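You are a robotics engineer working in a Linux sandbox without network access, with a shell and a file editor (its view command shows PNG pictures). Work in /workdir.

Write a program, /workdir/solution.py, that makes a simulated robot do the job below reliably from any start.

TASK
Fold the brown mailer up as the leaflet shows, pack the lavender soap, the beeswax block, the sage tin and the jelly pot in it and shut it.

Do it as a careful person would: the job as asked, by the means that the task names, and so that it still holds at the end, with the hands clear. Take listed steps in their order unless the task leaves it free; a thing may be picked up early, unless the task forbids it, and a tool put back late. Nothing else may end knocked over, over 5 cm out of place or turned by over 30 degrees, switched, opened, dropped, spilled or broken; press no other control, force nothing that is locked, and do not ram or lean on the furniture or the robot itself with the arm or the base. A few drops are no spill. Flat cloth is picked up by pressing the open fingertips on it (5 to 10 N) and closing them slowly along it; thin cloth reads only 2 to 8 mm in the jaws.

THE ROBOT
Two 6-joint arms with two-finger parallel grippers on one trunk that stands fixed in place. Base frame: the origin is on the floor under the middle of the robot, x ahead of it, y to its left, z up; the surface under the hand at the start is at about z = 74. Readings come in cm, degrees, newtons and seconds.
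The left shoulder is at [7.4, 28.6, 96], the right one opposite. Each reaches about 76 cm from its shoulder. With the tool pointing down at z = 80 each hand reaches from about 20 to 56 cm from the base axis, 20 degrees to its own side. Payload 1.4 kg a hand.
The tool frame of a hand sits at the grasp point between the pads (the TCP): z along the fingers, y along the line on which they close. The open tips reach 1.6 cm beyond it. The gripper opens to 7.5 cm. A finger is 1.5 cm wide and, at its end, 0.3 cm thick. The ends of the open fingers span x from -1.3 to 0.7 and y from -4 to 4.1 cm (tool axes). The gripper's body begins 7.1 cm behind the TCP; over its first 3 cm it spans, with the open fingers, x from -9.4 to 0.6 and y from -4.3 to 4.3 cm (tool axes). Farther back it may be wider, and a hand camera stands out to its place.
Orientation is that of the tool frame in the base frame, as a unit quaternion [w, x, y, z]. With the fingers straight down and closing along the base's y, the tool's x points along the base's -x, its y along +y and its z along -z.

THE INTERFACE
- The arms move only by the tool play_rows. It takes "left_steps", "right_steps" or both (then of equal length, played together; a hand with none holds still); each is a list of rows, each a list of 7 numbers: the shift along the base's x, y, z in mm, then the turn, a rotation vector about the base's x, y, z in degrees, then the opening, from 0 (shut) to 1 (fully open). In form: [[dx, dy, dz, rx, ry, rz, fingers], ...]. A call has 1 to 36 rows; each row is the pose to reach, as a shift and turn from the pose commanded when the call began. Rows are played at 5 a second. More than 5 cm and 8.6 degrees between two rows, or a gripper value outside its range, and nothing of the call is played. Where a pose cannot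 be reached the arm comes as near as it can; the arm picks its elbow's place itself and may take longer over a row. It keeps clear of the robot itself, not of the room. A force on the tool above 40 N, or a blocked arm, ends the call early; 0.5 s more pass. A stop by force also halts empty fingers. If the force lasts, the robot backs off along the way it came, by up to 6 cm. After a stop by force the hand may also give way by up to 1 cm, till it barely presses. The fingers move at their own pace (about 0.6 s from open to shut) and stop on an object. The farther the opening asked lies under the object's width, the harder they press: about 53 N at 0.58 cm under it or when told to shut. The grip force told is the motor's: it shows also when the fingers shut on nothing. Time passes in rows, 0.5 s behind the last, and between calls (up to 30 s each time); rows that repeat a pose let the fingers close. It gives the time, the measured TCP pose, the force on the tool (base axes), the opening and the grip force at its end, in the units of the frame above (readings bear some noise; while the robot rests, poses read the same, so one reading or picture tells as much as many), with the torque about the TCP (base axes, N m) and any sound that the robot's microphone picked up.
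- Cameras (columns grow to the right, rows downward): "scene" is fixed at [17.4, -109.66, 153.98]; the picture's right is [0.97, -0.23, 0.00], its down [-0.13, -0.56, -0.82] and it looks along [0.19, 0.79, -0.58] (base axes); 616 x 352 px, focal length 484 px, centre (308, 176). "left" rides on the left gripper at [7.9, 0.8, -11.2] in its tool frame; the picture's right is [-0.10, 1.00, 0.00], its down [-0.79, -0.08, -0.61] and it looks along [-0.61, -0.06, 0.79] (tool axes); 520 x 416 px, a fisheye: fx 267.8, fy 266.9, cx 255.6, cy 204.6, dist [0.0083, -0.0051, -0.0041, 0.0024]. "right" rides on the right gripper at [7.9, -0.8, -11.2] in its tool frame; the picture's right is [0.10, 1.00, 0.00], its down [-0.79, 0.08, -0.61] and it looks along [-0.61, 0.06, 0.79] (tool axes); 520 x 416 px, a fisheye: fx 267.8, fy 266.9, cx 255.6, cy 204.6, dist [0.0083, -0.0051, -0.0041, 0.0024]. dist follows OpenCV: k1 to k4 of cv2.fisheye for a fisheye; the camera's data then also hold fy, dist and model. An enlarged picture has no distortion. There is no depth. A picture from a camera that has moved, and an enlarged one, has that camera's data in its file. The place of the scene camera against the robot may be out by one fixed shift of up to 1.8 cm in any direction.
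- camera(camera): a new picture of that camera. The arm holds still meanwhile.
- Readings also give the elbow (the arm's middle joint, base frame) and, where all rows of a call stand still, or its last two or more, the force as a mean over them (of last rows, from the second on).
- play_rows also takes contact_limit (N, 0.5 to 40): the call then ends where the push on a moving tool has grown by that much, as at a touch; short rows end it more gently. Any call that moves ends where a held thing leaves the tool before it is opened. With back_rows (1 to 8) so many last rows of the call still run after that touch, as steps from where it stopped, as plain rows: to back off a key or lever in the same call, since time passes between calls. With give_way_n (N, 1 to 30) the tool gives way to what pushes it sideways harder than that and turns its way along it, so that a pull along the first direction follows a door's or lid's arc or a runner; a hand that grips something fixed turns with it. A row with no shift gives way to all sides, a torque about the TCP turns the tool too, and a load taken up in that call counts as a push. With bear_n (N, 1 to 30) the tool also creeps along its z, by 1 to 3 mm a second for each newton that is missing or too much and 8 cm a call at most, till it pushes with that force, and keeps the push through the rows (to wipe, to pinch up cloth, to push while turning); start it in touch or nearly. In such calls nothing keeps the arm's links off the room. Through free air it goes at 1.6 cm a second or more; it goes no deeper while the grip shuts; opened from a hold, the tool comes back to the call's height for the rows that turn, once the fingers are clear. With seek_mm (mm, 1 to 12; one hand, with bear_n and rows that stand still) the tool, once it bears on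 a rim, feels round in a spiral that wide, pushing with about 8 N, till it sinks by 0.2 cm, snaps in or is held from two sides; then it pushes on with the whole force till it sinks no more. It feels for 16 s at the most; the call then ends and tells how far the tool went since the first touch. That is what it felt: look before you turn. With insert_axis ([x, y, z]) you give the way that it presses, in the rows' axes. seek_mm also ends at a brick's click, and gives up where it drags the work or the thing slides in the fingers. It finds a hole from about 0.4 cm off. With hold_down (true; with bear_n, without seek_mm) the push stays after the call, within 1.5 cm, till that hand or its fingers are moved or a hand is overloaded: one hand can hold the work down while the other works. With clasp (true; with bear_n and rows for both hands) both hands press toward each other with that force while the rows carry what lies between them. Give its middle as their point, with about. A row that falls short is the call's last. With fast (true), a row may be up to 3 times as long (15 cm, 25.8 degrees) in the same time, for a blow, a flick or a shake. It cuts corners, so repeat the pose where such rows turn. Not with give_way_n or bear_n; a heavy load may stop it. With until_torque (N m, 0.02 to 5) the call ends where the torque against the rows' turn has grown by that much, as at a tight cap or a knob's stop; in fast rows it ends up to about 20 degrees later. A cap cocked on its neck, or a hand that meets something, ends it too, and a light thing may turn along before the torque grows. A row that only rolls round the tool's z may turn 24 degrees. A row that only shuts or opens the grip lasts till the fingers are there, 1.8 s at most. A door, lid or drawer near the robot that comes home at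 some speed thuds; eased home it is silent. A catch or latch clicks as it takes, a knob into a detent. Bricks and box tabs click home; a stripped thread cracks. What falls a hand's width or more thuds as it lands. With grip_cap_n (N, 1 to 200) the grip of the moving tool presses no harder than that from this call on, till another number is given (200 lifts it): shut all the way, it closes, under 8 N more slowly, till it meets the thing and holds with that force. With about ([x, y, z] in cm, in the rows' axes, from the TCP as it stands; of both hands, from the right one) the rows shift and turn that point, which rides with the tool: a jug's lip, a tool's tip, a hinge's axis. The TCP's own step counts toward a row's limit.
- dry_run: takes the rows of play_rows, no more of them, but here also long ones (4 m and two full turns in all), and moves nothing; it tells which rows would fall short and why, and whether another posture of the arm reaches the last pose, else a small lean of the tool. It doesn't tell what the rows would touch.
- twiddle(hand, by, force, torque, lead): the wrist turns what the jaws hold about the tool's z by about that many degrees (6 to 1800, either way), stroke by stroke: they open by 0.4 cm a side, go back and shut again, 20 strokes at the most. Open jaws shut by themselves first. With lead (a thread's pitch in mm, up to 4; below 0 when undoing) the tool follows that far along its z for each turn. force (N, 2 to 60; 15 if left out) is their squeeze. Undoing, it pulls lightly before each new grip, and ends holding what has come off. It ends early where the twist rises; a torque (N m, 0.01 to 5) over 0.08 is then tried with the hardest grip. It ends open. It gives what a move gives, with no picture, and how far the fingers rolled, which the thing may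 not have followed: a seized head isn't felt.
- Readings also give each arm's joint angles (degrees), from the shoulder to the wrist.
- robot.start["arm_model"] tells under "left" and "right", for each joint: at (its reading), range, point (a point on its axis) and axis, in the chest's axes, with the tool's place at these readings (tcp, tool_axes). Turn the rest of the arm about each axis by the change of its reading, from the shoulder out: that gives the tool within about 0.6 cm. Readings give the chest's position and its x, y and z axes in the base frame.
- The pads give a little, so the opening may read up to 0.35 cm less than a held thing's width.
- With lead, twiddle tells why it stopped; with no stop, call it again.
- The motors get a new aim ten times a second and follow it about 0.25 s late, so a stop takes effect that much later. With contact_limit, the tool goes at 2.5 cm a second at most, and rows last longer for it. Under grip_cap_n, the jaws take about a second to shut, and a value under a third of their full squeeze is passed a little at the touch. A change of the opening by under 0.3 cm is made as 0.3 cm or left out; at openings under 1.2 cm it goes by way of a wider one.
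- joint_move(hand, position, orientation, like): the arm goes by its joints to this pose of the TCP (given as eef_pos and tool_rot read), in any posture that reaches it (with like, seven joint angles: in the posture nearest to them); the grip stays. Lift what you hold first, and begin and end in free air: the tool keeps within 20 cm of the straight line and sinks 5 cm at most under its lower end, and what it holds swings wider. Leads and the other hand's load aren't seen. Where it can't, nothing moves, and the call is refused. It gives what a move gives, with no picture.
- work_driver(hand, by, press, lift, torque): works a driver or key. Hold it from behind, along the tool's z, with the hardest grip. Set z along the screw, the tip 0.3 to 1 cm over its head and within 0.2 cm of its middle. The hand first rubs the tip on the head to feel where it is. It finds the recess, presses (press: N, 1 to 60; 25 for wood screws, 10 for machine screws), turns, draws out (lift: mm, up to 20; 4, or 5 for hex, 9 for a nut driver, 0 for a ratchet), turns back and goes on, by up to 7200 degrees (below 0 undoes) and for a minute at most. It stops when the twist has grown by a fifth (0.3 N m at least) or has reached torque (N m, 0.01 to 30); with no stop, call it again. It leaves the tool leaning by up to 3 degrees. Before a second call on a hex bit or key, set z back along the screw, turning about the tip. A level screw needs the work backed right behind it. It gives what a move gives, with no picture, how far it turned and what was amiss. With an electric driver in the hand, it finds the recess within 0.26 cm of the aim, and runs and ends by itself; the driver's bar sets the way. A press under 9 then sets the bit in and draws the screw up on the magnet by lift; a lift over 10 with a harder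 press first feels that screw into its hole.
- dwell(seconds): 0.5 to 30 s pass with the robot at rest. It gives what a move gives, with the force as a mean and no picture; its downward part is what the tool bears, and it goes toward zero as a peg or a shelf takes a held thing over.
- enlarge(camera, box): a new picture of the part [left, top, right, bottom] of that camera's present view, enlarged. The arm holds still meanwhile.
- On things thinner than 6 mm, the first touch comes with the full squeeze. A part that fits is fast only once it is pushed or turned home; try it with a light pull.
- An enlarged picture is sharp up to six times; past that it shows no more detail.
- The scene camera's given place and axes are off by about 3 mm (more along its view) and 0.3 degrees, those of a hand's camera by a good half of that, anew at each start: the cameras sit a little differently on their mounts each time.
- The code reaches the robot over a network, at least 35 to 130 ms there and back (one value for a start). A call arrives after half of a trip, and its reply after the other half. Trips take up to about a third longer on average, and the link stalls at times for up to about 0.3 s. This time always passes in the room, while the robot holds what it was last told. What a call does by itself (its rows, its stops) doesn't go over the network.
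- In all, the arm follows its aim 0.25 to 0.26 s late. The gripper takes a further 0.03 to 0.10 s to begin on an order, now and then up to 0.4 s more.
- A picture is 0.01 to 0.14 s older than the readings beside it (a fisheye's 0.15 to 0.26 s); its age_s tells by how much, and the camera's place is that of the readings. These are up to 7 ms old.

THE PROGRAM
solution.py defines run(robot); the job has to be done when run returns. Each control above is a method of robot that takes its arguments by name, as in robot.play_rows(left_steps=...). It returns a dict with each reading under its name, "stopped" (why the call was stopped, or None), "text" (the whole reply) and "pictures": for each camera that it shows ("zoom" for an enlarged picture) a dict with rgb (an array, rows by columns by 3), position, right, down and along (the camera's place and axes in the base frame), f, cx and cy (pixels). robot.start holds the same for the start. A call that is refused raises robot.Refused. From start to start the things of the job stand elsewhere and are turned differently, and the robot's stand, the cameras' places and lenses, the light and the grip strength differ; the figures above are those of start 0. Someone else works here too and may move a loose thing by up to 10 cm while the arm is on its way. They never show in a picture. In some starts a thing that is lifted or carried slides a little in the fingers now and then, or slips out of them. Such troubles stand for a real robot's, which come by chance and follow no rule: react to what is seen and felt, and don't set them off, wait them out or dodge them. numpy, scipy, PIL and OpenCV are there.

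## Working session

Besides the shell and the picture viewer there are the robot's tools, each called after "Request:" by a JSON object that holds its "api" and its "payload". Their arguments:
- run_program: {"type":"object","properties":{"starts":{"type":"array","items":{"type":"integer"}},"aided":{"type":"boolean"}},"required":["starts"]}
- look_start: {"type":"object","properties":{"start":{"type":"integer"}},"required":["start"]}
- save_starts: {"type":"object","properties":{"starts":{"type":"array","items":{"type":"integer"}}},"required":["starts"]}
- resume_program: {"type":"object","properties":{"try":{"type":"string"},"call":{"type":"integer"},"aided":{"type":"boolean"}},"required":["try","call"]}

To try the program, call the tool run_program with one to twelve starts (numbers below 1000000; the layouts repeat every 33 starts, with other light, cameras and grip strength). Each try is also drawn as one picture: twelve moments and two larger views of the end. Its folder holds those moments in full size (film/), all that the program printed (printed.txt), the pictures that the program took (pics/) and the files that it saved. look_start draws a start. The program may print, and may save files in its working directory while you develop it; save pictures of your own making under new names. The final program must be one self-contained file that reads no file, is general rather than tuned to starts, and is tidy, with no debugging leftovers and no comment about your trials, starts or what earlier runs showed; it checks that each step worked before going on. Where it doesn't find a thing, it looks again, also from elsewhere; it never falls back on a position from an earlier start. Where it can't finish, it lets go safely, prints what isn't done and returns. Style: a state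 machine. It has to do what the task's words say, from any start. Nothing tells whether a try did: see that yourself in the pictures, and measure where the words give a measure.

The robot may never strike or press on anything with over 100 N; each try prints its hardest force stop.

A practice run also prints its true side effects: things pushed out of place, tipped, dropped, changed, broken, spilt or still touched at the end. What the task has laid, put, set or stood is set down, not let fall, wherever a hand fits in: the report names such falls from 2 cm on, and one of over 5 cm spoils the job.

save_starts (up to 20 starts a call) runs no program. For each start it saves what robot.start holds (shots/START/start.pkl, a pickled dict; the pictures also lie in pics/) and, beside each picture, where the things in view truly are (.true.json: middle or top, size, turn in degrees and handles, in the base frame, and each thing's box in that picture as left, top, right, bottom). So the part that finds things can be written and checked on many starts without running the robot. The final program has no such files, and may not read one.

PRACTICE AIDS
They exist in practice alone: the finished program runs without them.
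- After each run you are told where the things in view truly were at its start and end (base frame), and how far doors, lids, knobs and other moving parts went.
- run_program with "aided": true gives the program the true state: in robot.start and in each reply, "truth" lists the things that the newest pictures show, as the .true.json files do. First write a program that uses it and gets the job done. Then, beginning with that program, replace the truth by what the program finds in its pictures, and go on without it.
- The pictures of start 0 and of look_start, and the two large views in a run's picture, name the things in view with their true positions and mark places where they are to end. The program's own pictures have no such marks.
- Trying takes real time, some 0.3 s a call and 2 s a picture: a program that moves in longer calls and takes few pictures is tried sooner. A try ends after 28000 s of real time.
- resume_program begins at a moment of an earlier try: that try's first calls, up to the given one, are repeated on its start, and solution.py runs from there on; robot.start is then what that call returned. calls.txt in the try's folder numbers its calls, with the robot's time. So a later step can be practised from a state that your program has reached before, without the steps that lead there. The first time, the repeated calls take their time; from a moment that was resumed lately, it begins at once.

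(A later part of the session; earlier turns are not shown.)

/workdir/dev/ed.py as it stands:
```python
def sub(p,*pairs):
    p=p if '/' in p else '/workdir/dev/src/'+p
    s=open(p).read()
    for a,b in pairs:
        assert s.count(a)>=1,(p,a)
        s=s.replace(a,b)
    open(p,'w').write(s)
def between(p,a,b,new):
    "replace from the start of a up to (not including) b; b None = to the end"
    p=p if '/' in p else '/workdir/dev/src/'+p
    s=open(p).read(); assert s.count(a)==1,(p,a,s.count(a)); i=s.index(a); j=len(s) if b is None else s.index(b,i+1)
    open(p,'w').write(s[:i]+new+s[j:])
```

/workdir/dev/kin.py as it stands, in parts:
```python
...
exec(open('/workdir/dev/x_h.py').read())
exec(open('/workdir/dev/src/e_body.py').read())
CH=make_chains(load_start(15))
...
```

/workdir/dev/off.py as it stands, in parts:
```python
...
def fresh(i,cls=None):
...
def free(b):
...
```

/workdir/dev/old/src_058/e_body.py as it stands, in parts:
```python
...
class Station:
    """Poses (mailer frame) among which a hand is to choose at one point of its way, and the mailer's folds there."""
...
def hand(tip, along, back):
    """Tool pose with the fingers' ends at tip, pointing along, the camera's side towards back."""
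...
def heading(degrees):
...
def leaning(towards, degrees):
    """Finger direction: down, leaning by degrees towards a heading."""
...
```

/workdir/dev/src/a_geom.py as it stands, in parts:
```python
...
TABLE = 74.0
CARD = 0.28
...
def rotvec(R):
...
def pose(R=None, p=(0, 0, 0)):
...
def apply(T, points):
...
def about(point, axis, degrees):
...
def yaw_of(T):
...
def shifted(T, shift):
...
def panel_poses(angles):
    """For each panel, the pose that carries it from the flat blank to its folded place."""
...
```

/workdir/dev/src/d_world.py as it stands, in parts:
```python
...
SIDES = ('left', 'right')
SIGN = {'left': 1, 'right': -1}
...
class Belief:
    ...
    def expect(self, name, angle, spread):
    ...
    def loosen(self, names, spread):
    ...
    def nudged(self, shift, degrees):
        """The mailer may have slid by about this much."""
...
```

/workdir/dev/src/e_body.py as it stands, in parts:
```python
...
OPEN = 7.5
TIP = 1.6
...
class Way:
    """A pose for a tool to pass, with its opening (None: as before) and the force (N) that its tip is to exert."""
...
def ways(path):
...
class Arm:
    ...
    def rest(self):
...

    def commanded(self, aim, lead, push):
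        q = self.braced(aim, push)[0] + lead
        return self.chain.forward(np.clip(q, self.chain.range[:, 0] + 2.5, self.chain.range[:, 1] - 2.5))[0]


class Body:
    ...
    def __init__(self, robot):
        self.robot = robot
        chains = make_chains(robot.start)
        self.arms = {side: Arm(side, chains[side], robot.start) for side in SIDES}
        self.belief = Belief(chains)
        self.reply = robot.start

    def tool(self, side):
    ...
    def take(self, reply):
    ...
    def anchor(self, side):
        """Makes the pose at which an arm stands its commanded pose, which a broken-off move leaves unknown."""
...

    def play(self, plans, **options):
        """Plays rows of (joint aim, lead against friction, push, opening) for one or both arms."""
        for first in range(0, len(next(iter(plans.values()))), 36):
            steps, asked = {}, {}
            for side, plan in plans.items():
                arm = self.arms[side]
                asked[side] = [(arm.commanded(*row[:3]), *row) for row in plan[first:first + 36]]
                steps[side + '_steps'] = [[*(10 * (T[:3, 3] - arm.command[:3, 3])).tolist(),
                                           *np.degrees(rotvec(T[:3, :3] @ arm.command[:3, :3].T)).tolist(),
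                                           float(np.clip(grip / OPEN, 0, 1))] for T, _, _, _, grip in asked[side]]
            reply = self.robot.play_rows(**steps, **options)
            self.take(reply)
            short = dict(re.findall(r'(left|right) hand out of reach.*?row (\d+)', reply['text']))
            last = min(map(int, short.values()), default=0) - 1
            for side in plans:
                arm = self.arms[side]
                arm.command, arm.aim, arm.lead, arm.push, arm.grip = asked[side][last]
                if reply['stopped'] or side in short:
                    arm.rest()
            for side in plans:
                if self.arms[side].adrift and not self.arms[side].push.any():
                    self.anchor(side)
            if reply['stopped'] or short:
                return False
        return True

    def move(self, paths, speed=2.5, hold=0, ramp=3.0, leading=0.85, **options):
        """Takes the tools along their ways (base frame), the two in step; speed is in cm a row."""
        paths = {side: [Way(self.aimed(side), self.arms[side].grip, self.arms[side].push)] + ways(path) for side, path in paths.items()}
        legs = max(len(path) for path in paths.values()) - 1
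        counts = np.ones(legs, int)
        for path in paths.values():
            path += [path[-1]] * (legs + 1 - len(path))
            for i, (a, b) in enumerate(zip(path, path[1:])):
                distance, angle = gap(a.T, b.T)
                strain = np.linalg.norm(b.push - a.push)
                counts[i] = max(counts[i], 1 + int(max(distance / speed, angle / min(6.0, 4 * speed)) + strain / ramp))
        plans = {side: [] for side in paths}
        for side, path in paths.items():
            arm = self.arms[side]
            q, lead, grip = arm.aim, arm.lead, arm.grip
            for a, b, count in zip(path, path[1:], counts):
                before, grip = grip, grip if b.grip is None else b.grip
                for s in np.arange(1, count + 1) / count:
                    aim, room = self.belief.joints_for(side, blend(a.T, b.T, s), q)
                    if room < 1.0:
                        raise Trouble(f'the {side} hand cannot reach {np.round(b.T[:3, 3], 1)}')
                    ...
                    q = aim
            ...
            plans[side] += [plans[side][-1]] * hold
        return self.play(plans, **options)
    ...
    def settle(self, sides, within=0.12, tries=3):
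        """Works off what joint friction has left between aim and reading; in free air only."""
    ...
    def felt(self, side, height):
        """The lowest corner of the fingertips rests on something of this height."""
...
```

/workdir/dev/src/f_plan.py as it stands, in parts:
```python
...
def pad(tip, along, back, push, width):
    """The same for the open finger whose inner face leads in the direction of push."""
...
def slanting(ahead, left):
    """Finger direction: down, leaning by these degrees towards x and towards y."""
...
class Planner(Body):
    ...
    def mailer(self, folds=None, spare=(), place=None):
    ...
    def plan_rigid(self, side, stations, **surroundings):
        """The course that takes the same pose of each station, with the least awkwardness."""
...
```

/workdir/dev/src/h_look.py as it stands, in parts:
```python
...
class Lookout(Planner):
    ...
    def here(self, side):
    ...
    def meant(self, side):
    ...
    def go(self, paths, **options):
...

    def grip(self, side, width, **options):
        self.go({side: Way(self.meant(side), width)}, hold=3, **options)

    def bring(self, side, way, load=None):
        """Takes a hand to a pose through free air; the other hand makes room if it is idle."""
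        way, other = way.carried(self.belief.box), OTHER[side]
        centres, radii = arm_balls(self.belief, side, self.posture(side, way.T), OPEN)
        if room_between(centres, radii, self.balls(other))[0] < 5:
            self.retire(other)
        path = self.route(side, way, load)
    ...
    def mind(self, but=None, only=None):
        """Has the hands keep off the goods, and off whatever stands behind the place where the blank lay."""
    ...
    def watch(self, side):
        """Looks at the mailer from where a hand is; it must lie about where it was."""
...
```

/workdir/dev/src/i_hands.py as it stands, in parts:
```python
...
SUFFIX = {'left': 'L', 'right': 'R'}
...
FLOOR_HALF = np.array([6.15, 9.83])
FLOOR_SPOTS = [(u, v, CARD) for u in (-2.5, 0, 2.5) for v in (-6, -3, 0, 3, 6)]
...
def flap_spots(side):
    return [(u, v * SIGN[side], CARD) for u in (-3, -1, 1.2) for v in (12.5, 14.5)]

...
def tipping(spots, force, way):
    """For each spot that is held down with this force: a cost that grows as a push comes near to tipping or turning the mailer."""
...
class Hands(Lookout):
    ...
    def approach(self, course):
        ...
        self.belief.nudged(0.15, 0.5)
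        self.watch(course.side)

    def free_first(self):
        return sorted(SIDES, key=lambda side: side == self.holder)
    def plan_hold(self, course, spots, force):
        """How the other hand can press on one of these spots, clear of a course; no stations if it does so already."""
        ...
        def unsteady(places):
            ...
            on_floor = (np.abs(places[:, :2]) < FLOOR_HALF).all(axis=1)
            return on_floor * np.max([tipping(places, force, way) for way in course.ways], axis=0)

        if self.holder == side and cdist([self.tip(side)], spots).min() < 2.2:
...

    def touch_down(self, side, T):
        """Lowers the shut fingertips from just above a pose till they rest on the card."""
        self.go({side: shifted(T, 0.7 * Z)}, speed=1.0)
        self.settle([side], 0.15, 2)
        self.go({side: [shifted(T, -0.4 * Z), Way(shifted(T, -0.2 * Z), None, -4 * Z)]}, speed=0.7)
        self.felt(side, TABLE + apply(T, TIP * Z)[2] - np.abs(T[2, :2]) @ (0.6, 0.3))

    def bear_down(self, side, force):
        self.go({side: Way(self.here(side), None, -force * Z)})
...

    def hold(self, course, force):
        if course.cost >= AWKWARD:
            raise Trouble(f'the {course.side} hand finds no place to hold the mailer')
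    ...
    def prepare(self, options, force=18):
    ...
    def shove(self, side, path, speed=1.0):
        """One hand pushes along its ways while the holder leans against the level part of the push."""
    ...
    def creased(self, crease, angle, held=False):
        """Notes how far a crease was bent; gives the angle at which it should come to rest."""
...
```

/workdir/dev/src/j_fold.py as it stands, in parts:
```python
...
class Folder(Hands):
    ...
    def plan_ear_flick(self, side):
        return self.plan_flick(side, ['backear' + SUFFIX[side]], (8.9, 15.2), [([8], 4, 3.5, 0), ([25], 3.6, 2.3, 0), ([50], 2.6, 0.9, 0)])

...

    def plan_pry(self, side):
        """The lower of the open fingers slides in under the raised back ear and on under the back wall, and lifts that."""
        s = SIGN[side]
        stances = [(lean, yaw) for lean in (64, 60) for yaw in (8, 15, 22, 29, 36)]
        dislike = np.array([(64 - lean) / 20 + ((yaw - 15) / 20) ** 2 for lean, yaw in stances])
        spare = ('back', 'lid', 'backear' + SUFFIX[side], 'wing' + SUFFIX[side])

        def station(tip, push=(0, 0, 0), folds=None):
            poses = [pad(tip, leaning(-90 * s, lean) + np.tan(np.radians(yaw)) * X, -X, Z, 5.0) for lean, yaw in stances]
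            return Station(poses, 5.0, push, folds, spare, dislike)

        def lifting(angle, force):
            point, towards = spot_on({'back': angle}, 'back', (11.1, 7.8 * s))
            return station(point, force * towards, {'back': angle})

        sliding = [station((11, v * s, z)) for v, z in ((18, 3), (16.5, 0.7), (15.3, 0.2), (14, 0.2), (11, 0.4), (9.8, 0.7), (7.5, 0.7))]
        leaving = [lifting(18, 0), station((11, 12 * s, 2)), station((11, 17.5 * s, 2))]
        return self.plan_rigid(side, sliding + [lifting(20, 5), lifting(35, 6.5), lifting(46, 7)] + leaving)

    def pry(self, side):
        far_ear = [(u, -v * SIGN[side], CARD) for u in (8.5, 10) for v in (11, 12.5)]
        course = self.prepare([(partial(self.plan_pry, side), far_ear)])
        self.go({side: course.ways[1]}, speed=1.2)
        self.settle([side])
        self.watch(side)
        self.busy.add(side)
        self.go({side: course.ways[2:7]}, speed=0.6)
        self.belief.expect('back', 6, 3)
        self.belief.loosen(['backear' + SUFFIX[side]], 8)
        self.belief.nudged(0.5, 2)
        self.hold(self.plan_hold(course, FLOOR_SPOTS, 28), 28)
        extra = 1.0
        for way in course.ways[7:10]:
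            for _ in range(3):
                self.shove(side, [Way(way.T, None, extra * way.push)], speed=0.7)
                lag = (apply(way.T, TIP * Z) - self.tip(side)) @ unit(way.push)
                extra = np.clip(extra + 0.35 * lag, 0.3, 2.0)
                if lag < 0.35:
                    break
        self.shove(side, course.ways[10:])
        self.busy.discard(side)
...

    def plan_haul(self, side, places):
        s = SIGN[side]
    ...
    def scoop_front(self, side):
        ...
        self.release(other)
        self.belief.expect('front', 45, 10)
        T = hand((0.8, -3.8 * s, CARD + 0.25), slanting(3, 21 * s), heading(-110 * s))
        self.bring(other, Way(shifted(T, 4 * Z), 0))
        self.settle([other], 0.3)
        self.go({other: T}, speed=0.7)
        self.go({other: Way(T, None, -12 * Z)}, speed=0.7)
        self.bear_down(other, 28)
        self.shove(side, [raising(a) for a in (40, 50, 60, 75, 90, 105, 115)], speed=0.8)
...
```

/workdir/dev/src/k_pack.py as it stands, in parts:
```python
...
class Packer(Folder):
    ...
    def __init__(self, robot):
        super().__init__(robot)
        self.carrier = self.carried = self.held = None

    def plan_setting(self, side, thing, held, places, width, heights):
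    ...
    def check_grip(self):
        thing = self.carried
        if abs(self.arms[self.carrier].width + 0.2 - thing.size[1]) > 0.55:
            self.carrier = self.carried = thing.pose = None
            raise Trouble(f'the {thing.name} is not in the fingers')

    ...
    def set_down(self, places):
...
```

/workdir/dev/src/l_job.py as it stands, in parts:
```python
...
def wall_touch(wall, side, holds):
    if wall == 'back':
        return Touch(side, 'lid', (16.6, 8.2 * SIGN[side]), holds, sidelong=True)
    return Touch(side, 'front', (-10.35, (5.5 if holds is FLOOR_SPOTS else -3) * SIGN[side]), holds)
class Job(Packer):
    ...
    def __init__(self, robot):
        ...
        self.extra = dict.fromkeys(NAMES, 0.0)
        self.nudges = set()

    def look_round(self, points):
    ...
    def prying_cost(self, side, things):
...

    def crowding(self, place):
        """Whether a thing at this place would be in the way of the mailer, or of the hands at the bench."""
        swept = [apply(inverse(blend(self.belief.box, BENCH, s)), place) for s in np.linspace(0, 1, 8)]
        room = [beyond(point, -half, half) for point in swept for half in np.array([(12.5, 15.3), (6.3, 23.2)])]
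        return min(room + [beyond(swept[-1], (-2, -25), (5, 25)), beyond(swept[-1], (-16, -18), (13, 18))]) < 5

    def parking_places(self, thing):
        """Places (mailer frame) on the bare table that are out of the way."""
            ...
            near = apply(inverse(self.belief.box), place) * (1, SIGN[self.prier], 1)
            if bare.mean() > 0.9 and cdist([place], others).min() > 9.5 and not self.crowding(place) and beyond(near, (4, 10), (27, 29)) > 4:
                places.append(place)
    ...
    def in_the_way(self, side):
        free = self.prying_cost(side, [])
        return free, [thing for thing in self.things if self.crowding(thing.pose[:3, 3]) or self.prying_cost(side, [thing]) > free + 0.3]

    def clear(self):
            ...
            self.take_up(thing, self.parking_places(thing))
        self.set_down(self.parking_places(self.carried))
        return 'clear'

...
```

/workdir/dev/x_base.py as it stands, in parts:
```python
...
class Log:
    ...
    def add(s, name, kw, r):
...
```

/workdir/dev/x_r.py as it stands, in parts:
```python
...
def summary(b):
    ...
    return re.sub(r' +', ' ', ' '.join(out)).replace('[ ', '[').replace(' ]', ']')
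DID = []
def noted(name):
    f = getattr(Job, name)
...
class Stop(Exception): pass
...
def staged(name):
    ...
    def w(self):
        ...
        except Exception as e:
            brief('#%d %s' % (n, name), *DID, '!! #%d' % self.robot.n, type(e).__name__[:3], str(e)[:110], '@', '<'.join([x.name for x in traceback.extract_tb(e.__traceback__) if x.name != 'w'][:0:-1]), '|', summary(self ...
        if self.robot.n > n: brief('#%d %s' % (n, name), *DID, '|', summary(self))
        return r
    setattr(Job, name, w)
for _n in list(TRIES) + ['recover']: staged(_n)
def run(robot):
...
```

```bash
cd /workdir/dev; python3 - <<'EOF'
from ed import *
between('j_fold.py','    def plan_pry(','    def plan_haul(','''    def plan_pry(self, side):
        """The lower of the open fingers slides in under the raised back ear and on under the back wall, and lifts that by its edge."""
        s = SIGN[side]
        stances = [(lean, yaw, roll) for lean in (64, 60) for yaw in (8, 15, 22, 29, 36) for roll in (0.75, 0.5, 0.25, 0)]
        dislike = np.array([(64 - lean) / 20 + ((yaw - 15) / 20) ** 2 + (0.75 - roll) ** 2 for lean, yaw, roll in stances])
        spare = ('back', 'lid', 'backear' + SUFFIX[side], 'wing' + SUFFIX[side])

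        def station(v, z, angle=0, force=0):
            tip, wall, poses = np.array([11.1, v * s, z]), panel_poses({'back': angle})['back'], []
            for lean, yaw, roll in stances:
                along = leaning(-90 * s, lean) + np.tan(np.radians(yaw)) * X
                edge = tip + along * (9.5 - v) * s / along[1]
                T = about(edge, -Y, roll * angle) @ pad(tip, along, -X, Z, 5.0)
                poses.append(shifted(T, apply(wall, edge * (1, 1, 0)) - edge) if angle else T)
            return Station(poses, 5.0, force * (wall[:3, 2] - 0.25 * s * Y), {'back': angle}, spare, dislike)

        sliding = (18, 3), (16.5, 0.7), (15.3, 0.2), (14, 0.2), (11, 0.4), (9.8, 0.7), (6.6, 0.7)
        lifting = (7, 0, 25, 6), (7, 0, 40, 7)
        leaving = (7.5, 0, 24), (12, 2), (17.5, 2)
        return self.plan_rigid(side, [station(*mark) for mark in sliding + lifting + leaving])

    def pry(self, side):
        far_ear = [(u, -v * SIGN[side], CARD) for u in (8.5, 10) for v in (11, 12.5)]
        course = self.prepare([(partial(self.plan_pry, side), far_ear)])
        self.go({side: course.ways[1]}, speed=1.2)
        self.settle([side])
        self.watch(side)
        self.busy.add(side)
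        self.go({side: course.ways[2:7]}, speed=0.6)
        self.go({side: self.here(side)}, leading=0)
        self.belief.loosen(['backear' + SUFFIX[side]], 8)
        self.belief.nudged(0.5, 2)
        self.hold(self.plan_hold(course, FLOOR_SPOTS, 28), 28, lying=False)
        self.belief.expect('back', self.creased('back', 42), 8)
        extra = 1.0
        for way in course.ways[7:9]:
            for _ in range(3):
                self.shove(side, [Way(way.T, None, extra * way.push)], speed=0.7)
                lag = apply(way.T, TIP * Z)[2] - self.tip(side)[2]
                extra = np.clip(extra + 0.35 * lag, 0.3, 1.6)
                if lag < 0.35:
                    break
        self.robot.dwell(seconds=5)
        self.shove(side, course.ways[9:])
        self.busy.discard(side)
        self.belief.nudged(0.7, 3)

''')
sub('j_fold.py',("([50], 2.6, 0.9, 0)","([46], 2.7, 1.1, 0)"))
sub('j_fold.py',("""        self.belief.expect('front', 45, 10)
        T = hand((0.8, -3.8 * s, CARD + 0.25), slanting(3, 21 * s), heading(-110 * s))
        self.bring(other, Way(shifted(T, 4 * Z), 0))
""","""        T = hand((0.8, -3.8 * s, CARD + 0.25), slanting(3, 21 * s), heading(-110 * s))
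        self.cloud = np.vstack([self.cloud, self.mailer(place=box @ about((FLOOR_HALF[0], 0, 0), Y, 13))])
        self.belief.expect('front', 45, 10)
        self.bring(other, Way(shifted(T, 4 * Z), 0))
        self.mind()
"""))
between('i_hands.py','    def touch_down(','    def bear_down(','''    def touch_down(self, side, T):
        """Lowers the shut fingertips from just above a pose till they rest on the card."""
        self.go({side: shifted(T, 0.7 * Z)}, speed=1.0)
        self.settle([side], 0.15, 2)
        self.go({side: [shifted(T, -0.4 * Z), Way(shifted(T, -0.2 * Z), None, -4 * Z)]}, speed=0.7)

''')
sub('i_hands.py',("""    def hold(self, course, force):
""","""    def hold(self, course, force, lying=True):
        \"\"\"Presses the mailer on the table; lying tells whether it lies flat there already.\"\"\"
"""),("""            self.watch(course.side)
            self.touch_down(course.side, down.T)
""","""            if lying:
                self.watch(course.side)
            self.touch_down(course.side, down.T)
            if lying:
                self.felt(course.side, TABLE + apply(down.T, TIP * Z)[2] - np.abs(down.T[2, :2]) @ (0.6, 0.3))
"""),("""            return on_floor * np.max([tipping(places, force, way) for way in course.ways], axis=0)
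""","""            on_flap = (np.abs(places[:, 0]) < FLOOR_HALF[0]) & (places[:, 2] < 2) & ~on_floor
            return on_floor * np.max([tipping(places, force, way) for way in course.ways], axis=0) + on_flap * (places[:, 0] / 4) ** 2
"""),("for u in (-3, -1, 1.2) for v in (12.5, 14.5)]","for u in (-3, -1.5, 0, 1.2) for v in (13, 14.3)]"))
sub('l_job.py',("(16.6, 8.2 * SIGN[side])","(16.0, 8.2 * SIGN[side])"))
# benign stops
between('e_body.py','    def play(','    def move(','''    def play(self, plans, **options):
        """Plays rows of (joint aim, lead against friction, push, opening) for one or both arms; tells whether all were played."""
        while all(plans.values()):
            steps, asked = {}, {}
            for side, plan in plans.items():
                arm = self.arms[side]
                asked[side] = [(arm.commanded(*row[:3]), *row) for row in plan[:36]]
                steps[side + '_steps'] = [[*(10 * (T[:3, 3] - arm.command[:3, 3])).tolist(),
                                           *np.degrees(rotvec(T[:3, :3] @ arm.command[:3, :3].T)).tolist(),
                                           float(np.clip(grip / OPEN, 0, 1))] for T, _, _, _, grip in asked[side]]
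            reply = self.robot.play_rows(**steps, **options)
            self.take(reply)
            short = dict(re.findall(r'(left|right) hand out of reach.*?row (\\d+)', reply['text']))
            last = min(map(int, short.values()), default=0) - 1
            for side in plans:
                arm = self.arms[side]
                arm.command, arm.aim, arm.lead, arm.push, arm.grip = asked[side][last]
                if reply['stopped'] or side in short:
                    arm.rest()
            for side in plans:
                if self.arms[side].adrift and not self.arms[side].push.any():
                    self.anchor(side)
            card_left = None if self.carrier else re.search(r'row (\\d+).*left the tool', reply['stopped'] or '')
            if card_left:
                row = min(int(card_left[1]), len(plan) - 1)
                plans = {side: self.arms[side].leading_to(plan[row]) + plan[row + 1:] for side, plan in plans.items()}
            elif reply['stopped'] or short:
                return False
            else:
                plans = {side: plan[36:] for side, plan in plans.items()}
        return True

''')
sub('e_body.py',("""    def commanded(self""",'''    def leading_to(self, row):
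        """Rows from where the arm rests to this one."""
        return [tuple(a + s * (b - a) for a, b in zip((self.aim, self.lead, self.push, self.grip), row)) for s in np.linspace(0.1, 1, 10)]

    def commanded(self'''),("""        self.reply = robot.start
""","""        self.reply, self.carrier = robot.start, None
"""))
sub('k_pack.py',("        self.carrier = self.carried = self.held = None\n","        self.carried = self.held = None\n"))
between('h_look.py','    def grip(','    def bring(','''    def grip(self, side, width, **options):
        """Opens or shuts the fingers and waits till they stand still."""
        for _ in range(4):
            before = self.arms[side].width
            self.go({side: Way(self.meant(side), width)}, hold=3, **options)
            if abs(self.arms[side].width - width) < 0.35 or abs(self.arms[side].width - before) < 0.05:
                return

''')
sub('l_job.py',("""    def crowding(self, place):
        \"\"\"Whether a thing at this place would be in the way of the mailer, or of the hands at the bench.\"\"\"""","""    def elbow_room(self, place):
        \"\"\"How far a place is from the way of the mailer to the bench, and from the hands there.\"\"\""""),("(13, 18))]) < 5","(13, 18))])"),
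 ("and not self.crowding(place) and","and self.elbow_room(place) > 6 and"),
 ("""        return free, [thing for thing in self.things if self.crowding(thing.pose[:3, 3]) or self.prying_cost(side, [thing]) > free + 0.3]""",
  """        return free, [thing for thing in self.things if thing.pose is not self.parked.get(thing.name)
                      and (self.elbow_room(thing.pose[:3, 3]) < 5 or self.prying_cost(side, [thing]) > free + 0.3)]"""),
 ("""        self.set_down(self.parking_places(self.carried))
""","""        thing = self.carried
        self.set_down(self.parking_places(thing))
        self.parked[thing.name] = thing.pose
"""),("        self.nudges = set()\n","        self.nudges, self.parked = set(), {}\n"))
EOF
grep -n "reply\['text'\]" src/*.py
cat > o8.py <<'EOF'
from off import *
import sys
st=[(lean, yaw, roll) for lean in (64, 60) for yaw in (8, 15, 22, 29, 36) for roll in (0.75, 0.5, 0.25, 0)]
for i in map(int,sys.argv[1:]):
    b=fresh(i,Job); free(b); B=b.belief.box; out='%2d (%.0f %3.0f %4.0f)'%(i,B[0,3],B[1,3],yaw_of(B))
    for side in SIDES:
        c=b.plan_pry(side); out+=' | '+side[0]+(' %.1f/%.1f %s'%(c.cost,b.plan_hold(c,FLOOR_SPOTS,28).cost,st[c.picks[0]]) if c.cost<3 else ' -')
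    print(out,flush=True)
EOF
(python3 o8.py `seq 0 16` > /tmp/a & python3 o8.py `seq 17 32` > /tmp/b; wait; paste /tmp/a /tmp/b)
```

```text
src/e_body.py:108:            short = dict(re.findall(r'(left|right) hand out of reach.*?row (\d+)', reply['text']))
src/j_fold.py:212:        clicked = 'click' in self.reply['text']
src/j_fold.py:216:                clicked = 'click' in self.reply['text']
src/j_fold.py:233:        clicked = 'click' in self.reply['text']
 0 (40 -10   18) | l 0.2/0.2 (64, 15, 0.5) | r 0.9/0.3 (60, 22, 0.5)	17 (43  -4   -2) | l 0.2/0.3 (64, 15, 0.5) | r 0.2/0.3 (64, 15, 0.5)
 1 (43   7   -6) | l 0.2/0.3 (64, 15, 0.5) | r 0.2/0.3 (64, 15, 0.5)	18 (38  -2  -35) | l 3.0/0.3 (64, 36, 0.25) | r 0.8/0.2 (64, 8, 0.25)
 2 (44  -8    9) | l 0.2/0.3 (64, 15, 0.5) | r 0.6/0.3 (64, 22, 0.25)	19 (41  -0   12) | l 0.2/0.2 (64, 15, 0.5) | r 0.2/0.3 (64, 15, 0.5)
 3 (34   5  -28) | l 0.6/0.2 (64, 22, 0.25) | r 0.7/0.2 (60, 8, 0.25)	20 (38  -4   10) | l 0.2/0.3 (64, 15, 0.5) | r 0.2/0.3 (64, 15, 0.5)
 4 (36   3  -29) | l 1.1/0.3 (64, 29, 0.25) | r 0.6/0.2 (64, 8, 0.25)	21 (46 -15  -27) | l - | r 0.2/0.5 (64, 15, 0.5)
 5 (44  -1  -28) | l - | r 0.3/0.3 (64, 8, 0.5)	22 (40   4  -15) | l 0.6/0.3 (60, 15, 0.5) | r 0.2/0.3 (64, 15, 0.5)
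 6 (40  -5   -3) | l 0.2/0.2 (64, 15, 0.5) | r 0.2/0.3 (64, 15, 0.5)	23 (35 -15  -22) | l 0.2/0.3 (64, 15, 0.5) | r 0.2/0.3 (64, 15, 0.5)
 7 (37  -0    5) | l 0.2/0.2 (64, 15, 0.5) | r 0.2/0.3 (64, 15, 0.5)	24 (32  -7  -16) | l 0.2/0.2 (64, 15, 0.5) | r 0.3/0.2 (64, 8, 0.5)
 8 (45  -6  -22) | l 1.5/0.3 (64, 29, 0.25) | r 0.2/0.3 (64, 15, 0.5)	25 (36  16 -115) | l - | r -
 9 (39   8    6) | l 0.2/0.3 (64, 15, 0.5) | r 0.2/0.3 (64, 15, 0.5)	26 (43   4  -28) | l - | r 0.3/0.3 (64, 8, 0.5)
10 (35   4  -28) | l 0.9/0.3 (60, 22, 0.5) | r 0.7/0.2 (64, 8, 0.25)	27 (32   1  -11) | l 0.2/0.3 (64, 15, 0.5) | r 0.3/0.2 (64, 8, 0.5)
11 (44   6   35) | l 0.3/0.4 (64, 8, 0.5) | r -	28 (32   1  -16) | l 0.2/0.3 (64, 15, 0.5) | r 0.3/0.2 (64, 8, 0.5)
12 (28  -1   26) | l - | r 0.3/0.6 (64, 15, 0.5)	29 (28   7   11) | l 0.3/0.2 (64, 8, 0.5) | r 0.2/0.3 (64, 15, 0.5)
13 (36  -9  -17) | l 0.2/0.2 (64, 15, 0.5) | r 0.2/0.2 (64, 15, 0.5)	30 (34   5   -9) | l 0.2/0.2 (64, 15, 0.5) | r 0.4/0.2 (64, 15, 0.5)
14 (44   2    9) | l 0.2/0.3 (64, 15, 0.5) | r 0.2/0.3 (64, 15, 0.5)	31 (39   7  -19) | l 0.6/0.3 (64, 22, 0.25) | r 0.4/0.2 (64, 15, 0.5)
15 (34   0    1) | l 0.2/0.2 (64, 15, 0.5) | r 0.2/0.3 (64, 15, 0.5)	32 (42  -8   14) | l 0.2/0.3 (64, 15, 0.5) | r 0.6/0.3 (64, 22, 0.25)
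16 (46 -11   32) | l 0.3/0.3 (64, 15, 0.5) | r -	
```

```bash
cd /workdir/dev; python3 - <<'EOF'
from ed import *
sub('./x_r.py',("'|', summary(self)); raise\n","""'|', summary(self))
            FAILS.append(self.state)
            if FAILS.count(self.state) >= (5 if self.state in ('clear', 'pack') else 3) and isinstance(e, Trouble): raise Stop()
            raise
"""),("DID = []\n","DID = []; FAILS = []\n"))
EOF
python3 build.py x_t.py x_r.py STOP=side_walls
```

```text
(no output)
```

Request:
{"api": "run_program", "payload": {"starts": [0,4,6,12,16], "aided": true}}

```text
start 0: the program ran to its end; ended at 879 s after 488 calls; force stops 0; side effects: none; picture: runs/077_start0/film.png
truly, at the start (base frame, cm): brown mailer middle [39.7, -10.4, 74.1], turned -72.0 degrees; lavender soap middle [47.9, -37.4, 75.2], turned 47.0 degrees; brown mailer inside top [40.1, -10.3, 74.3], turned -72.0 degrees; beeswax block middle [28.8, 24.1, 75.0], turned 102.0 degrees; sage tin middle [47.7, 27.4, 75.2], turned 30.0 degrees; jelly pot middle [33.1, -30.0, 75.9], turned -141.0 degrees; brown mailer right front ear middle [34.7, -24.9, 74.1], turned to -0.0 degrees (shut 90.0, open 0.0); brown mailer front wall middle [30.9, -13.2, 74.1], turned to 0.0 degrees (shut 90.0, open 0.0); brown mailer left front ear middle [27.3, -1.5, 74.1], turned to -0.0 degrees (shut 90.0, open 0.0); brown mailer left inner wall middle [33.7, 8.5, 74.1], turned to 0.0 degrees (shut 90.0, open 0.0); brown mailer left wall top middle [34.7, 5.3, 74.1], turned to 0.0 degrees (shut 90.0, open 0.0); brown mailer right outer wall middle [43.6, -22.8, 74.1], turned to 0.0 degrees (shut 90.0, open 0.0); brown mailer left outer wall middle [35.8, 2.0, 74.1], turned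 to 0.0 degrees (shut 90.0, open 0.0); brown mailer right wall top middle [44.7, -26.2, 74.1], turned to 0.0 degrees (shut 90.0, open 0.0); brown mailer right inner wall middle [45.7, -29.4, 74.1], turned to 0.0 degrees (shut 90.0, open 0.0); brown mailer right back ear middle [52.1, -19.3, 74.1], turned to 0.0 degrees (shut 90.0, open 0.0)
truly, at the end (base frame, cm): brown mailer middle [41.5, -10.1, 74.2], turned -82.0 degrees; lavender soap middle [49.7, -38.8, 75.2], turned -13.0 degrees; brown mailer inside top [41.9, -10.1, 74.3], turned -82.0 degrees; beeswax block middle [28.8, 24.1, 75.0], turned 102.0 degrees; jelly pot middle [34.9, -38.9, 75.9], turned -143.0 degrees; brown mailer right outer wall middle [43.2, -23.0, 74.2], turned to 0.1 degrees (shut 90.0, open 0.0); brown mailer right wall top middle [43.7, -26.5, 74.2], turned to 0.4 degrees (shut 90.0, open 0.0); brown mailer right inner wall middle [44.2, -29.9, 74.2], turned to 0.2 degrees (shut 90.0, open 0.0); brown mailer right front ear middle [34.0, -23.5, 74.2], turned to 1.1 degrees (shut 90.0, open 0.0); brown mailer right back ear middle [52.2, -21.0, 74.6], turned to 1.2 degrees (shut 90.0, open 0.0); brown mailer front wall middle [32.3, -11.4, 74.2], turned to 0.1 degrees (shut 90.0, open 0.0); brown mailer back wall middle [50.7, -8.9, 74.6], turned to 7.6 degrees (shut 90.0, open 0.0); brown mailer right lid wing middle [61.2, -18.6, 75.7], turned to 1.3 degrees (shut 90.0, open 0.0); brown mailer lid middle [59.6, -7.6, 75.6], turned to -1.3 degrees (shut 90.0, open 0.0); brown mailer left outer wall middle [39.7, 2.7, 74.2], turned to 0.0 degrees (shut 90.0, open 0.0); brown mailer left front ear middle [30.7, 0.7, 74.2], turned to 0.0 degrees (shut 90.0, open 0.0)
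truly, parts that move: brown mailer right front ear turns from 90 (shut) to 0 (open) degrees: -0 at the start, -0 to 1.9 on the way, 1.1 at the end; brown mailer front wall turns from 90 (shut) to 0 (open) degrees: 0 at the start, 0 to 0.1 on the way, 0.1 at the end; brown mailer left front ear turns from 90 (shut) to 0 (open) degrees: -0 at the start, -0 to -0 on the way, 0 at the end; brown mailer left inner wall turns from 90 (shut) to 0 (open) degrees: 0 at the start, 0 to 0 on the way, 0 at the end; brown mailer left wall top turns from 90 (shut) to 0 (open) degrees: 0 at the start, 0 to 0 on the way, -0 at the end; brown mailer right outer wall turns from 90 (shut) to 0 (open) degrees: 0 at the start, 0 to 4.8 on the way, 0.1 at the end; brown mailer left outer wall turns from 90 (shut) to 0 (open) degrees: 0 at the start, -0.2 to 0 on the way, 0 at the end; brown mailer right wall top turns from 90 (shut) to 0 (open) degrees: 0 at the start, 0 to 0.5 on the way, 0.4 at the end
back_wall: the mailer is not where it was
back_wall: not found: the mailer

start 4: the program ran to its end; ended at 450 s after 254 calls; force stops 0; side effects: none; picture: runs/077_start4/film.png
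truly, at the start (base frame, cm): brown mailer middle [36.3, 2.7, 74.1], turned -119.0 degrees; lavender soap middle [51.8, -26.1, 75.2], turned -149.0 degrees; brown mailer inside top [36.6, 2.5, 74.3], turned -119.0 degrees; beeswax block middle [57.2, 25.9, 75.0], turned 178.0 degrees; sage tin middle [36.0, 27.5, 75.2], turned 27.0 degrees; jelly pot middle [40.6, -36.4, 75.9], turned 4.0 degrees; brown mailer right back ear middle [38.4, -12.4, 74.1], turned to 0.0 degrees (shut 90.0, open 0.0); brown mailer right wall top middle [28.3, -11.7, 74.1], turned to 0.0 degrees (shut 90.0, open 0.0); brown mailer right inner wall middle [26.7, -14.7, 74.1], turned to 0.0 degrees (shut 90.0, open 0.0); brown mailer right outer wall middle [30.0, -8.7, 74.1], turned to 0.0 degrees (shut 90.0, open 0.0); brown mailer right lid wing middle [47.2, -15.9, 74.1], turned to 0.0 degrees (shut 90.0, open 0.0); brown mailer back wall middle [44.5, -1.8, 74.1], turned to -0.0 degrees (shut 90.0, open 0.0); brown mailer right front ear middle [22.4, -3.6, 74.1], turned to -0.0 degrees (shut 90.0, open 0.0); brown mailer lid middle [52.5, -6.2, 74.1], turned to -0.0 degrees (shut 90.0, open 0.0); brown mailer front wall middle [28.2, 7.2, 74.1], turned to 0.0 degrees (shut 90.0, open 0.0); brown mailer tuck flap middle [60.1, -10.4, 74.1], turned to -0.0 degrees (shut 90.0, open 0.0)
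truly, at the end (base frame, cm): brown mailer middle [36.7, 2.4, 74.2], turned -113.0 degrees; lavender soap middle [50.9, -38.5, 75.2], turned 171.0 degrees; brown mailer inside top [37.1, 2.2, 74.3], turned -113.0 degrees; beeswax block middle [57.2, 25.9, 75.0], turned 178.0 degrees; sage tin middle [41.6, 32.8, 75.2], turned -89.0 degrees; jelly pot middle [40.6, -36.4, 75.9], turned 4.0 degrees; brown mailer right back ear middle [40.3, -12.3, 75.4], turned to 17.2 degrees (shut 90.0, open 0.0); brown mailer right outer wall middle [31.6, -9.6, 74.2], turned to 0.0 degrees (shut 90.0, open 0.0); brown mailer left front ear middle [33.0, 17.2, 74.2], turned to 1.2 degrees (shut 90.0, open 0.0); brown mailer right wall top middle [30.3, -12.8, 74.2], turned to -0.0 degrees (shut 90.0, open 0.0); brown mailer front wall middle [28.2, 6.0, 74.2], turned to 0.0 degrees (shut 90.0, open 0.0); brown mailer left outer wall middle [41.8, 14.4, 74.2], turned to 0.3 degrees (shut 90.0, open 0.0); brown mailer right inner wall middle [28.9, -15.9, 74.2], turned to -0.0 degrees (shut 90.0, open 0.0); brown mailer back wall middle [45.2, -1.2, 74.6], turned to 7.9 degrees (shut 90.0, open 0.0); brown mailer right front ear middle [23.5, -5.3, 74.2], turned to 0.0 degrees (shut 90.0, open 0.0); brown mailer left wall top middle [43.1, 17.6, 74.2], turned to 0.3 degrees (shut 90.0, open 0.0)
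truly, parts that move: brown mailer right back ear turns from 90 (shut) to 0 (open) degrees: 0 at the start, 0 to 40.3 on the way, 17.2 at the end; brown mailer right wall top turns from 90 (shut) to 0 (open) degrees: 0 at the start, 0 to 0 on the way, -0 at the end; brown mailer right inner wall turns from 90 (shut) to 0 (open) degrees: 0 at the start, 0 to 0 on the way, -0 at the end; brown mailer right outer wall turns from 90 (shut) to 0 (open) degrees: 0 at the start, -0.3 to 0.1 on the way, 0 at the end; brown mailer right lid wing turns from 90 (shut) to 0 (open) degrees: 0 at the start, -2.4 to 15 on the way, 15 at the end; brown mailer back wall turns from 90 (shut) to 0 (open) degrees: -0 at the start, -0 to 26.7 on the way, 7.9 at the end; brown mailer right front ear turns from 90 (shut) to 0 (open) degrees: -0 at the start, -0 to -0 on the way, 0 at the end; brown mailer lid turns from 90 (shut) to 0 (open) degrees: -0 at the start, -1.6 to 0.2 on the way, -1.5 at the end
clear: the lavender soap is not where it was
back_wall: the mailer is not where it was
back_wall: not found: the mailer

start 6: the program ran to its end; ended at 916 s after 471 calls; force stops 0; side effects: none; picture: runs/077_start6/film.png
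truly, at the start (base frame, cm): brown mailer middle [40.1, -5.1, 74.1], turned -93.0 degrees; lavender soap middle [30.8, -41.1, 75.2], turned -154.0 degrees; brown mailer inside top [40.5, -5.2, 74.3], turned -93.0 degrees; beeswax block middle [64.7, 16.0, 75.0], turned -134.0 degrees; sage tin middle [55.6, 14.9, 75.2], turned -179.0 degrees; jelly pot middle [58.1, -30.2, 75.9], turned 57.0 degrees; brown mailer right wall top middle [39.2, -21.6, 74.1], turned to 0.0 degrees (shut 90.0, open 0.0); brown mailer right front ear middle [30.2, -16.9, 74.1], turned to -0.0 degrees (shut 90.0, open 0.0); brown mailer right outer wall middle [39.3, -18.1, 74.1], turned to 0.0 degrees (shut 90.0, open 0.0); brown mailer right inner wall middle [39.0, -25.0, 74.1], turned to 0.0 degrees (shut 90.0, open 0.0); brown mailer right back ear middle [48.5, -17.9, 74.1], turned to 0.0 degrees (shut 90.0, open 0.0); brown mailer front wall middle [30.8, -4.6, 74.1], turned to 0.0 degrees (shut 90.0, open 0.0); brown mailer back wall middle [49.4, -5.6, 74.1], turned to -0.0 degrees (shut 90.0, open 0.0); brown mailer right lid wing middle [58.0, -17.2, 74.1], turned to 0.0 degrees (shut 90.0, open 0.0); brown mailer left front ear middle [31.6, 7.6, 74.1], turned to -0.0 degrees (shut 90.0, open 0.0); brown mailer lid middle [58.5, -6.1, 74.1], turned to -0.0 degrees (shut 90.0, open 0.0)
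truly, at the end (base frame, cm): brown mailer middle [38.6, -6.1, 74.2], turned -98.0 degrees; lavender soap middle [30.8, -41.1, 75.2], turned -154.0 degrees; brown mailer inside top [39.0, -6.2, 74.3], turned -98.0 degrees; beeswax block middle [64.7, 16.0, 75.0], turned -134.0 degrees; sage tin middle [45.0, 32.7, 75.2], turned 155.0 degrees; jelly pot middle [58.1, -30.2, 75.9], turned 57.0 degrees; brown mailer right inner wall middle [36.0, -25.9, 74.3], turned to 0.0 degrees (shut 90.0, open 0.0); brown mailer right wall top middle [36.4, -22.5, 74.2], turned to 0.1 degrees (shut 90.0, open 0.0); brown mailer right outer wall middle [36.9, -19.0, 74.2], turned to 0.5 degrees (shut 90.0, open 0.0); brown mailer right front ear middle [27.9, -17.1, 74.2], turned to 1.2 degrees (shut 90.0, open 0.0); brown mailer right back ear middle [46.1, -19.5, 74.6], turned to 0.2 degrees (shut 90.0, open 0.0); brown mailer left inner wall middle [41.3, 13.6, 74.2], turned to -0.0 degrees (shut 90.0, open 0.0); brown mailer left wall top middle [40.8, 10.2, 74.2], turned to -0.0 degrees (shut 90.0, open 0.0); brown mailer left front ear middle [31.2, 7.2, 74.2], turned to 0.0 degrees (shut 90.0, open 0.0); brown mailer left outer wall middle [40.4, 6.7, 74.2], turned to 0.0 degrees (shut 90.0, open 0.0); brown mailer right lid wing middle [55.4, -19.5, 75.9], turned to 1.3 degrees (shut 90.0, open 0.0)
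truly, parts that move: brown mailer right wall top turns from 90 (shut) to 0 (open) degrees: 0 at the start, 0 to 0.2 on the way, 0.1 at the end; brown mailer right front ear turns from 90 (shut) to 0 (open) degrees: -0 at the start, -0 to 2.9 on the way, 1.2 at the end; brown mailer right outer wall turns from 90 (shut) to 0 (open) degrees: 0 at the start, 0 to 4.4 on the way, 0.5 at the end; brown mailer right inner wall turns from 90 (shut) to 0 (open) degrees: 0 at the start, 0 to 0.1 on the way, 0 at the end; brown mailer right back ear turns from 90 (shut) to 0 (open) degrees: 0 at the start, -0.5 to 3.1 on the way, 0.2 at the end; brown mailer front wall turns from 90 (shut) to 0 (open) degrees: 0 at the start, 0 to 0.2 on the way, 0.1 at the end; brown mailer back wall turns from 90 (shut) to 0 (open) degrees: -0 at the start, -0 to 22.7 on the way, 8.2 at the end; brown mailer right lid wing turns from 90 (shut) to 0 (open) degrees: 0 at the start, 0 to 2.7 on the way, 1.3 at the end
Not done: back_wall, place, front_wall, ears, side_walls, wings, pack, tuck, shut

start 12: the program ran to its end; ended at 415 s after 243 calls; force stops 0; side effects: none; picture: runs/077_start12/film.png
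truly, at the start (base frame, cm): brown mailer middle [28.2, -0.6, 74.1], turned -64.0 degrees; lavender soap middle [50.8, -15.1, 75.2], turned 63.0 degrees; brown mailer inside top [28.6, -0.4, 74.3], turned -64.0 degrees; beeswax block middle [47.5, 32.8, 75.0], turned 177.0 degrees; sage tin middle [26.4, 39.2, 75.2], turned -132.0 degrees; jelly pot middle [20.7, -23.6, 75.9], turned -99.0 degrees; brown mailer left back ear middle [31.0, 14.5, 74.1], turned to 0.0 degrees (shut 90.0, open 0.0); brown mailer left lid wing middle [39.9, 17.5, 74.1], turned to 0.0 degrees (shut 90.0, open 0.0); brown mailer left wall top middle [20.9, 14.2, 74.1], turned to 0.0 degrees (shut 90.0, open 0.0); brown mailer left inner wall middle [19.3, 17.3, 74.1], turned to 0.0 degrees (shut 90.0, open 0.0); brown mailer left outer wall middle [22.4, 11.1, 74.1], turned to 0.0 degrees (shut 90.0, open 0.0); brown mailer right front ear middle [25.4, -15.6, 74.1], turned to -0.0 degrees (shut 90.0, open 0.0); brown mailer front wall middle [19.9, -4.7, 74.1], turned to 0.0 degrees (shut 90.0, open 0.0); brown mailer right outer wall middle [34.0, -12.2, 74.1], turned to 0.0 degrees (shut 90.0, open 0.0); brown mailer lid middle [44.7, 7.6, 74.1], turned to -0.0 degrees (shut 90.0, open 0.0); brown mailer back wall middle [36.5, 3.6, 74.1], turned to -0.0 degrees (shut 90.0, open 0.0)
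truly, at the end (base frame, cm): brown mailer middle [26.3, 0.9, 74.2], turned -66.0 degrees; lavender soap middle [44.9, -33.0, 75.2], turned -4.0 degrees; brown mailer inside top [26.7, 1.1, 74.3], turned -66.0 degrees; beeswax block middle [47.5, 32.8, 75.0], turned 177.0 degrees; sage tin middle [26.4, 39.2, 75.2], turned -132.0 degrees; jelly pot middle [20.7, -23.6, 75.9], turned -99.0 degrees; brown mailer left back ear middle [29.7, 15.8, 74.6], turned to 1.2 degrees (shut 90.0, open 0.0); brown mailer left lid wing middle [38.7, 18.5, 75.6], turned to 1.3 degrees (shut 90.0, open 0.0); brown mailer back wall middle [34.8, 4.7, 74.5], turned to 7.2 degrees (shut 90.0, open 0.0); brown mailer left outer wall middle [21.1, 12.8, 74.2], turned to 0.1 degrees (shut 90.0, open 0.0); brown mailer right front ear middle [22.9, -14.0, 74.2], turned to 0.0 degrees (shut 90.0, open 0.0); brown mailer left wall top middle [19.7, 16.0, 74.2], turned to 0.3 degrees (shut 90.0, open 0.0); brown mailer right outer wall middle [31.6, -10.9, 74.2], turned to 0.0 degrees (shut 90.0, open 0.0); brown mailer lid middle [43.1, 8.4, 75.5], turned to -1.6 degrees (shut 90.0, open 0.0); brown mailer front wall middle [17.9, -2.8, 74.2], turned to 0.1 degrees (shut 90.0, open 0.0); brown mailer right wall top middle [33.0, -14.1, 74.2], turned to -0.0 degrees (shut 90.0, open 0.0)
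truly, parts that move: brown mailer left back ear turns from 90 (shut) to 0 (open) degrees: 0 at the start, 0 to 3.2 on the way, 1.2 at the end; brown mailer left lid wing turns from 90 (shut) to 0 (open) degrees: 0 at the start, 0 to 2.8 on the way, 1.3 at the end; brown mailer left wall top turns from 90 (shut) to 0 (open) degrees: 0 at the start, 0 to 0.4 on the way, 0.3 at the end; brown mailer left inner wall turns from 90 (shut) to 0 (open) degrees: 0 at the start, 0 to 0.2 on the way, 0.2 at the end; brown mailer left outer wall turns from 90 (shut) to 0 (open) degrees: 0 at the start, 0 to 4.3 on the way, 0.1 at the end; brown mailer right front ear turns from 90 (shut) to 0 (open) degrees: -0 at the start, -0 to -0 on the way, 0 at the end; brown mailer front wall turns from 90 (shut) to 0 (open) degrees: 0 at the start, 0 to 0.1 on the way, 0.1 at the end; brown mailer right outer wall turns from 90 (shut) to 0 (open) degrees: 0 at the start, -0.2 to 0 on the way, 0 at the end
back_wall: the mailer is not where it was
back_wall: not found: the mailer

start 16: the program ran to its end; ended at 828 s after 468 calls; force stops 0; side effects: none; picture: runs/077_start16/film.png
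truly, at the start (base frame, cm): brown mailer middle [45.9, -11.4, 74.1], turned -58.0 degrees; lavender soap middle [60.3, -34.1, 75.2], turned -179.0 degrees; brown mailer inside top [46.2, -11.2, 74.3], turned -58.0 degrees; beeswax block middle [52.3, 19.6, 75.0], turned -169.0 degrees; sage tin middle [36.7, 20.5, 75.2], turned 5.0 degrees; jelly pot middle [46.7, -43.0, 75.9], turned -78.0 degrees; brown mailer left inner wall middle [35.2, 5.4, 74.1], turned to 0.0 degrees (shut 90.0, open 0.0); brown mailer left wall top middle [37.0, 2.5, 74.1], turned to 0.0 degrees (shut 90.0, open 0.0); brown mailer left front ear middle [31.6, -6.0, 74.1], turned to -0.0 degrees (shut 90.0, open 0.0); brown mailer left outer wall middle [38.9, -0.4, 74.1], turned to 0.0 degrees (shut 90.0, open 0.0); brown mailer front wall middle [38.1, -16.4, 74.1], turned to 0.0 degrees (shut 90.0, open 0.0); brown mailer left back ear middle [47.1, 3.9, 74.1], turned to 0.0 degrees (shut 90.0, open 0.0); brown mailer right front ear middle [44.7, -26.6, 74.1], turned to -0.0 degrees (shut 90.0, open 0.0); brown mailer left lid wing middle [55.6, 7.9, 74.1], turned to 0.0 degrees (shut 90.0, open 0.0); brown mailer right outer wall middle [52.9, -22.3, 74.1], turned to 0.0 degrees (shut 90.0, open 0.0); brown mailer back wall middle [53.8, -6.4, 74.1], turned to -0.0 degrees (shut 90.0, open 0.0)
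truly, at the end (base frame, cm): brown mailer middle [48.1, -8.9, 74.2], turned -77.0 degrees; lavender soap middle [38.7, -36.2, 75.2], turned 169.0 degrees; brown mailer inside top [48.5, -8.8, 74.3], turned -77.0 degrees; sage tin middle [36.3, 30.1, 75.2], turned -99.0 degrees; jelly pot middle [46.7, -43.0, 75.9], turned -78.0 degrees; brown mailer front wall middle [39.1, -11.0, 74.2], turned to 0.0 degrees (shut 90.0, open 0.0); brown mailer right front ear middle [41.9, -22.9, 74.2], turned to 1.2 degrees (shut 90.0, open 0.0); brown mailer right outer wall middle [51.0, -21.6, 74.2], turned to 0.2 degrees (shut 90.0, open 0.0); brown mailer right wall top middle [51.8, -25.0, 74.2], turned to 0.3 degrees (shut 90.0, open 0.0); brown mailer left front ear middle [36.5, 1.0, 74.2], turned to 0.0 degrees (shut 90.0, open 0.0); brown mailer right inner wall middle [52.5, -28.4, 74.2], turned to 0.2 degrees (shut 90.0, open 0.0); brown mailer back wall middle [57.2, -6.9, 74.5], turned to 7.1 degrees (shut 90.0, open 0.0); brown mailer right back ear middle [59.7, -18.9, 74.6], turned to 1.1 degrees (shut 90.0, open 0.0); brown mailer left outer wall middle [45.3, 3.8, 74.2], turned to 0.0 degrees (shut 90.0, open 0.0); brown mailer left wall top middle [44.5, 7.2, 74.2], turned to -0.0 degrees (shut 90.0, open 0.0); brown mailer left back ear middle [54.3, 4.9, 75.2], turned to 14.7 degrees (shut 90.0, open 0.0)
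truly, parts that move: brown mailer left inner wall turns from 90 (shut) to 0 (open) degrees: 0 at the start, 0 to 0 on the way, -0 at the end; brown mailer left wall top turns from 90 (shut) to 0 (open) degrees: 0 at the start, 0 to 0 on the way, -0 at the end; brown mailer left front ear turns from 90 (shut) to 0 (open) degrees: -0 at the start, -0 to -0 on the way, 0 at the end; brown mailer left outer wall turns from 90 (shut) to 0 (open) degrees: 0 at the start, -0.2 to 0 on the way, 0 at the end; brown mailer front wall turns from 90 (shut) to 0 (open) degrees: 0 at the start, 0 to 0 on the way, 0 at the end; brown mailer left back ear turns from 90 (shut) to 0 (open) degrees: 0 at the start, 0 to 35.7 on the way, 14.7 at the end; brown mailer right front ear turns from 90 (shut) to 0 (open) degrees: -0 at the start, -0 to 1.4 on the way, 1.2 at the end; brown mailer left lid wing turns from 90 (shut) to 0 (open) degrees: 0 at the start, -1.6 to 5.7 on the way, 5.7 at the end
back_wall: the mailer is not where it was
back_wall: not found: the mailer
```

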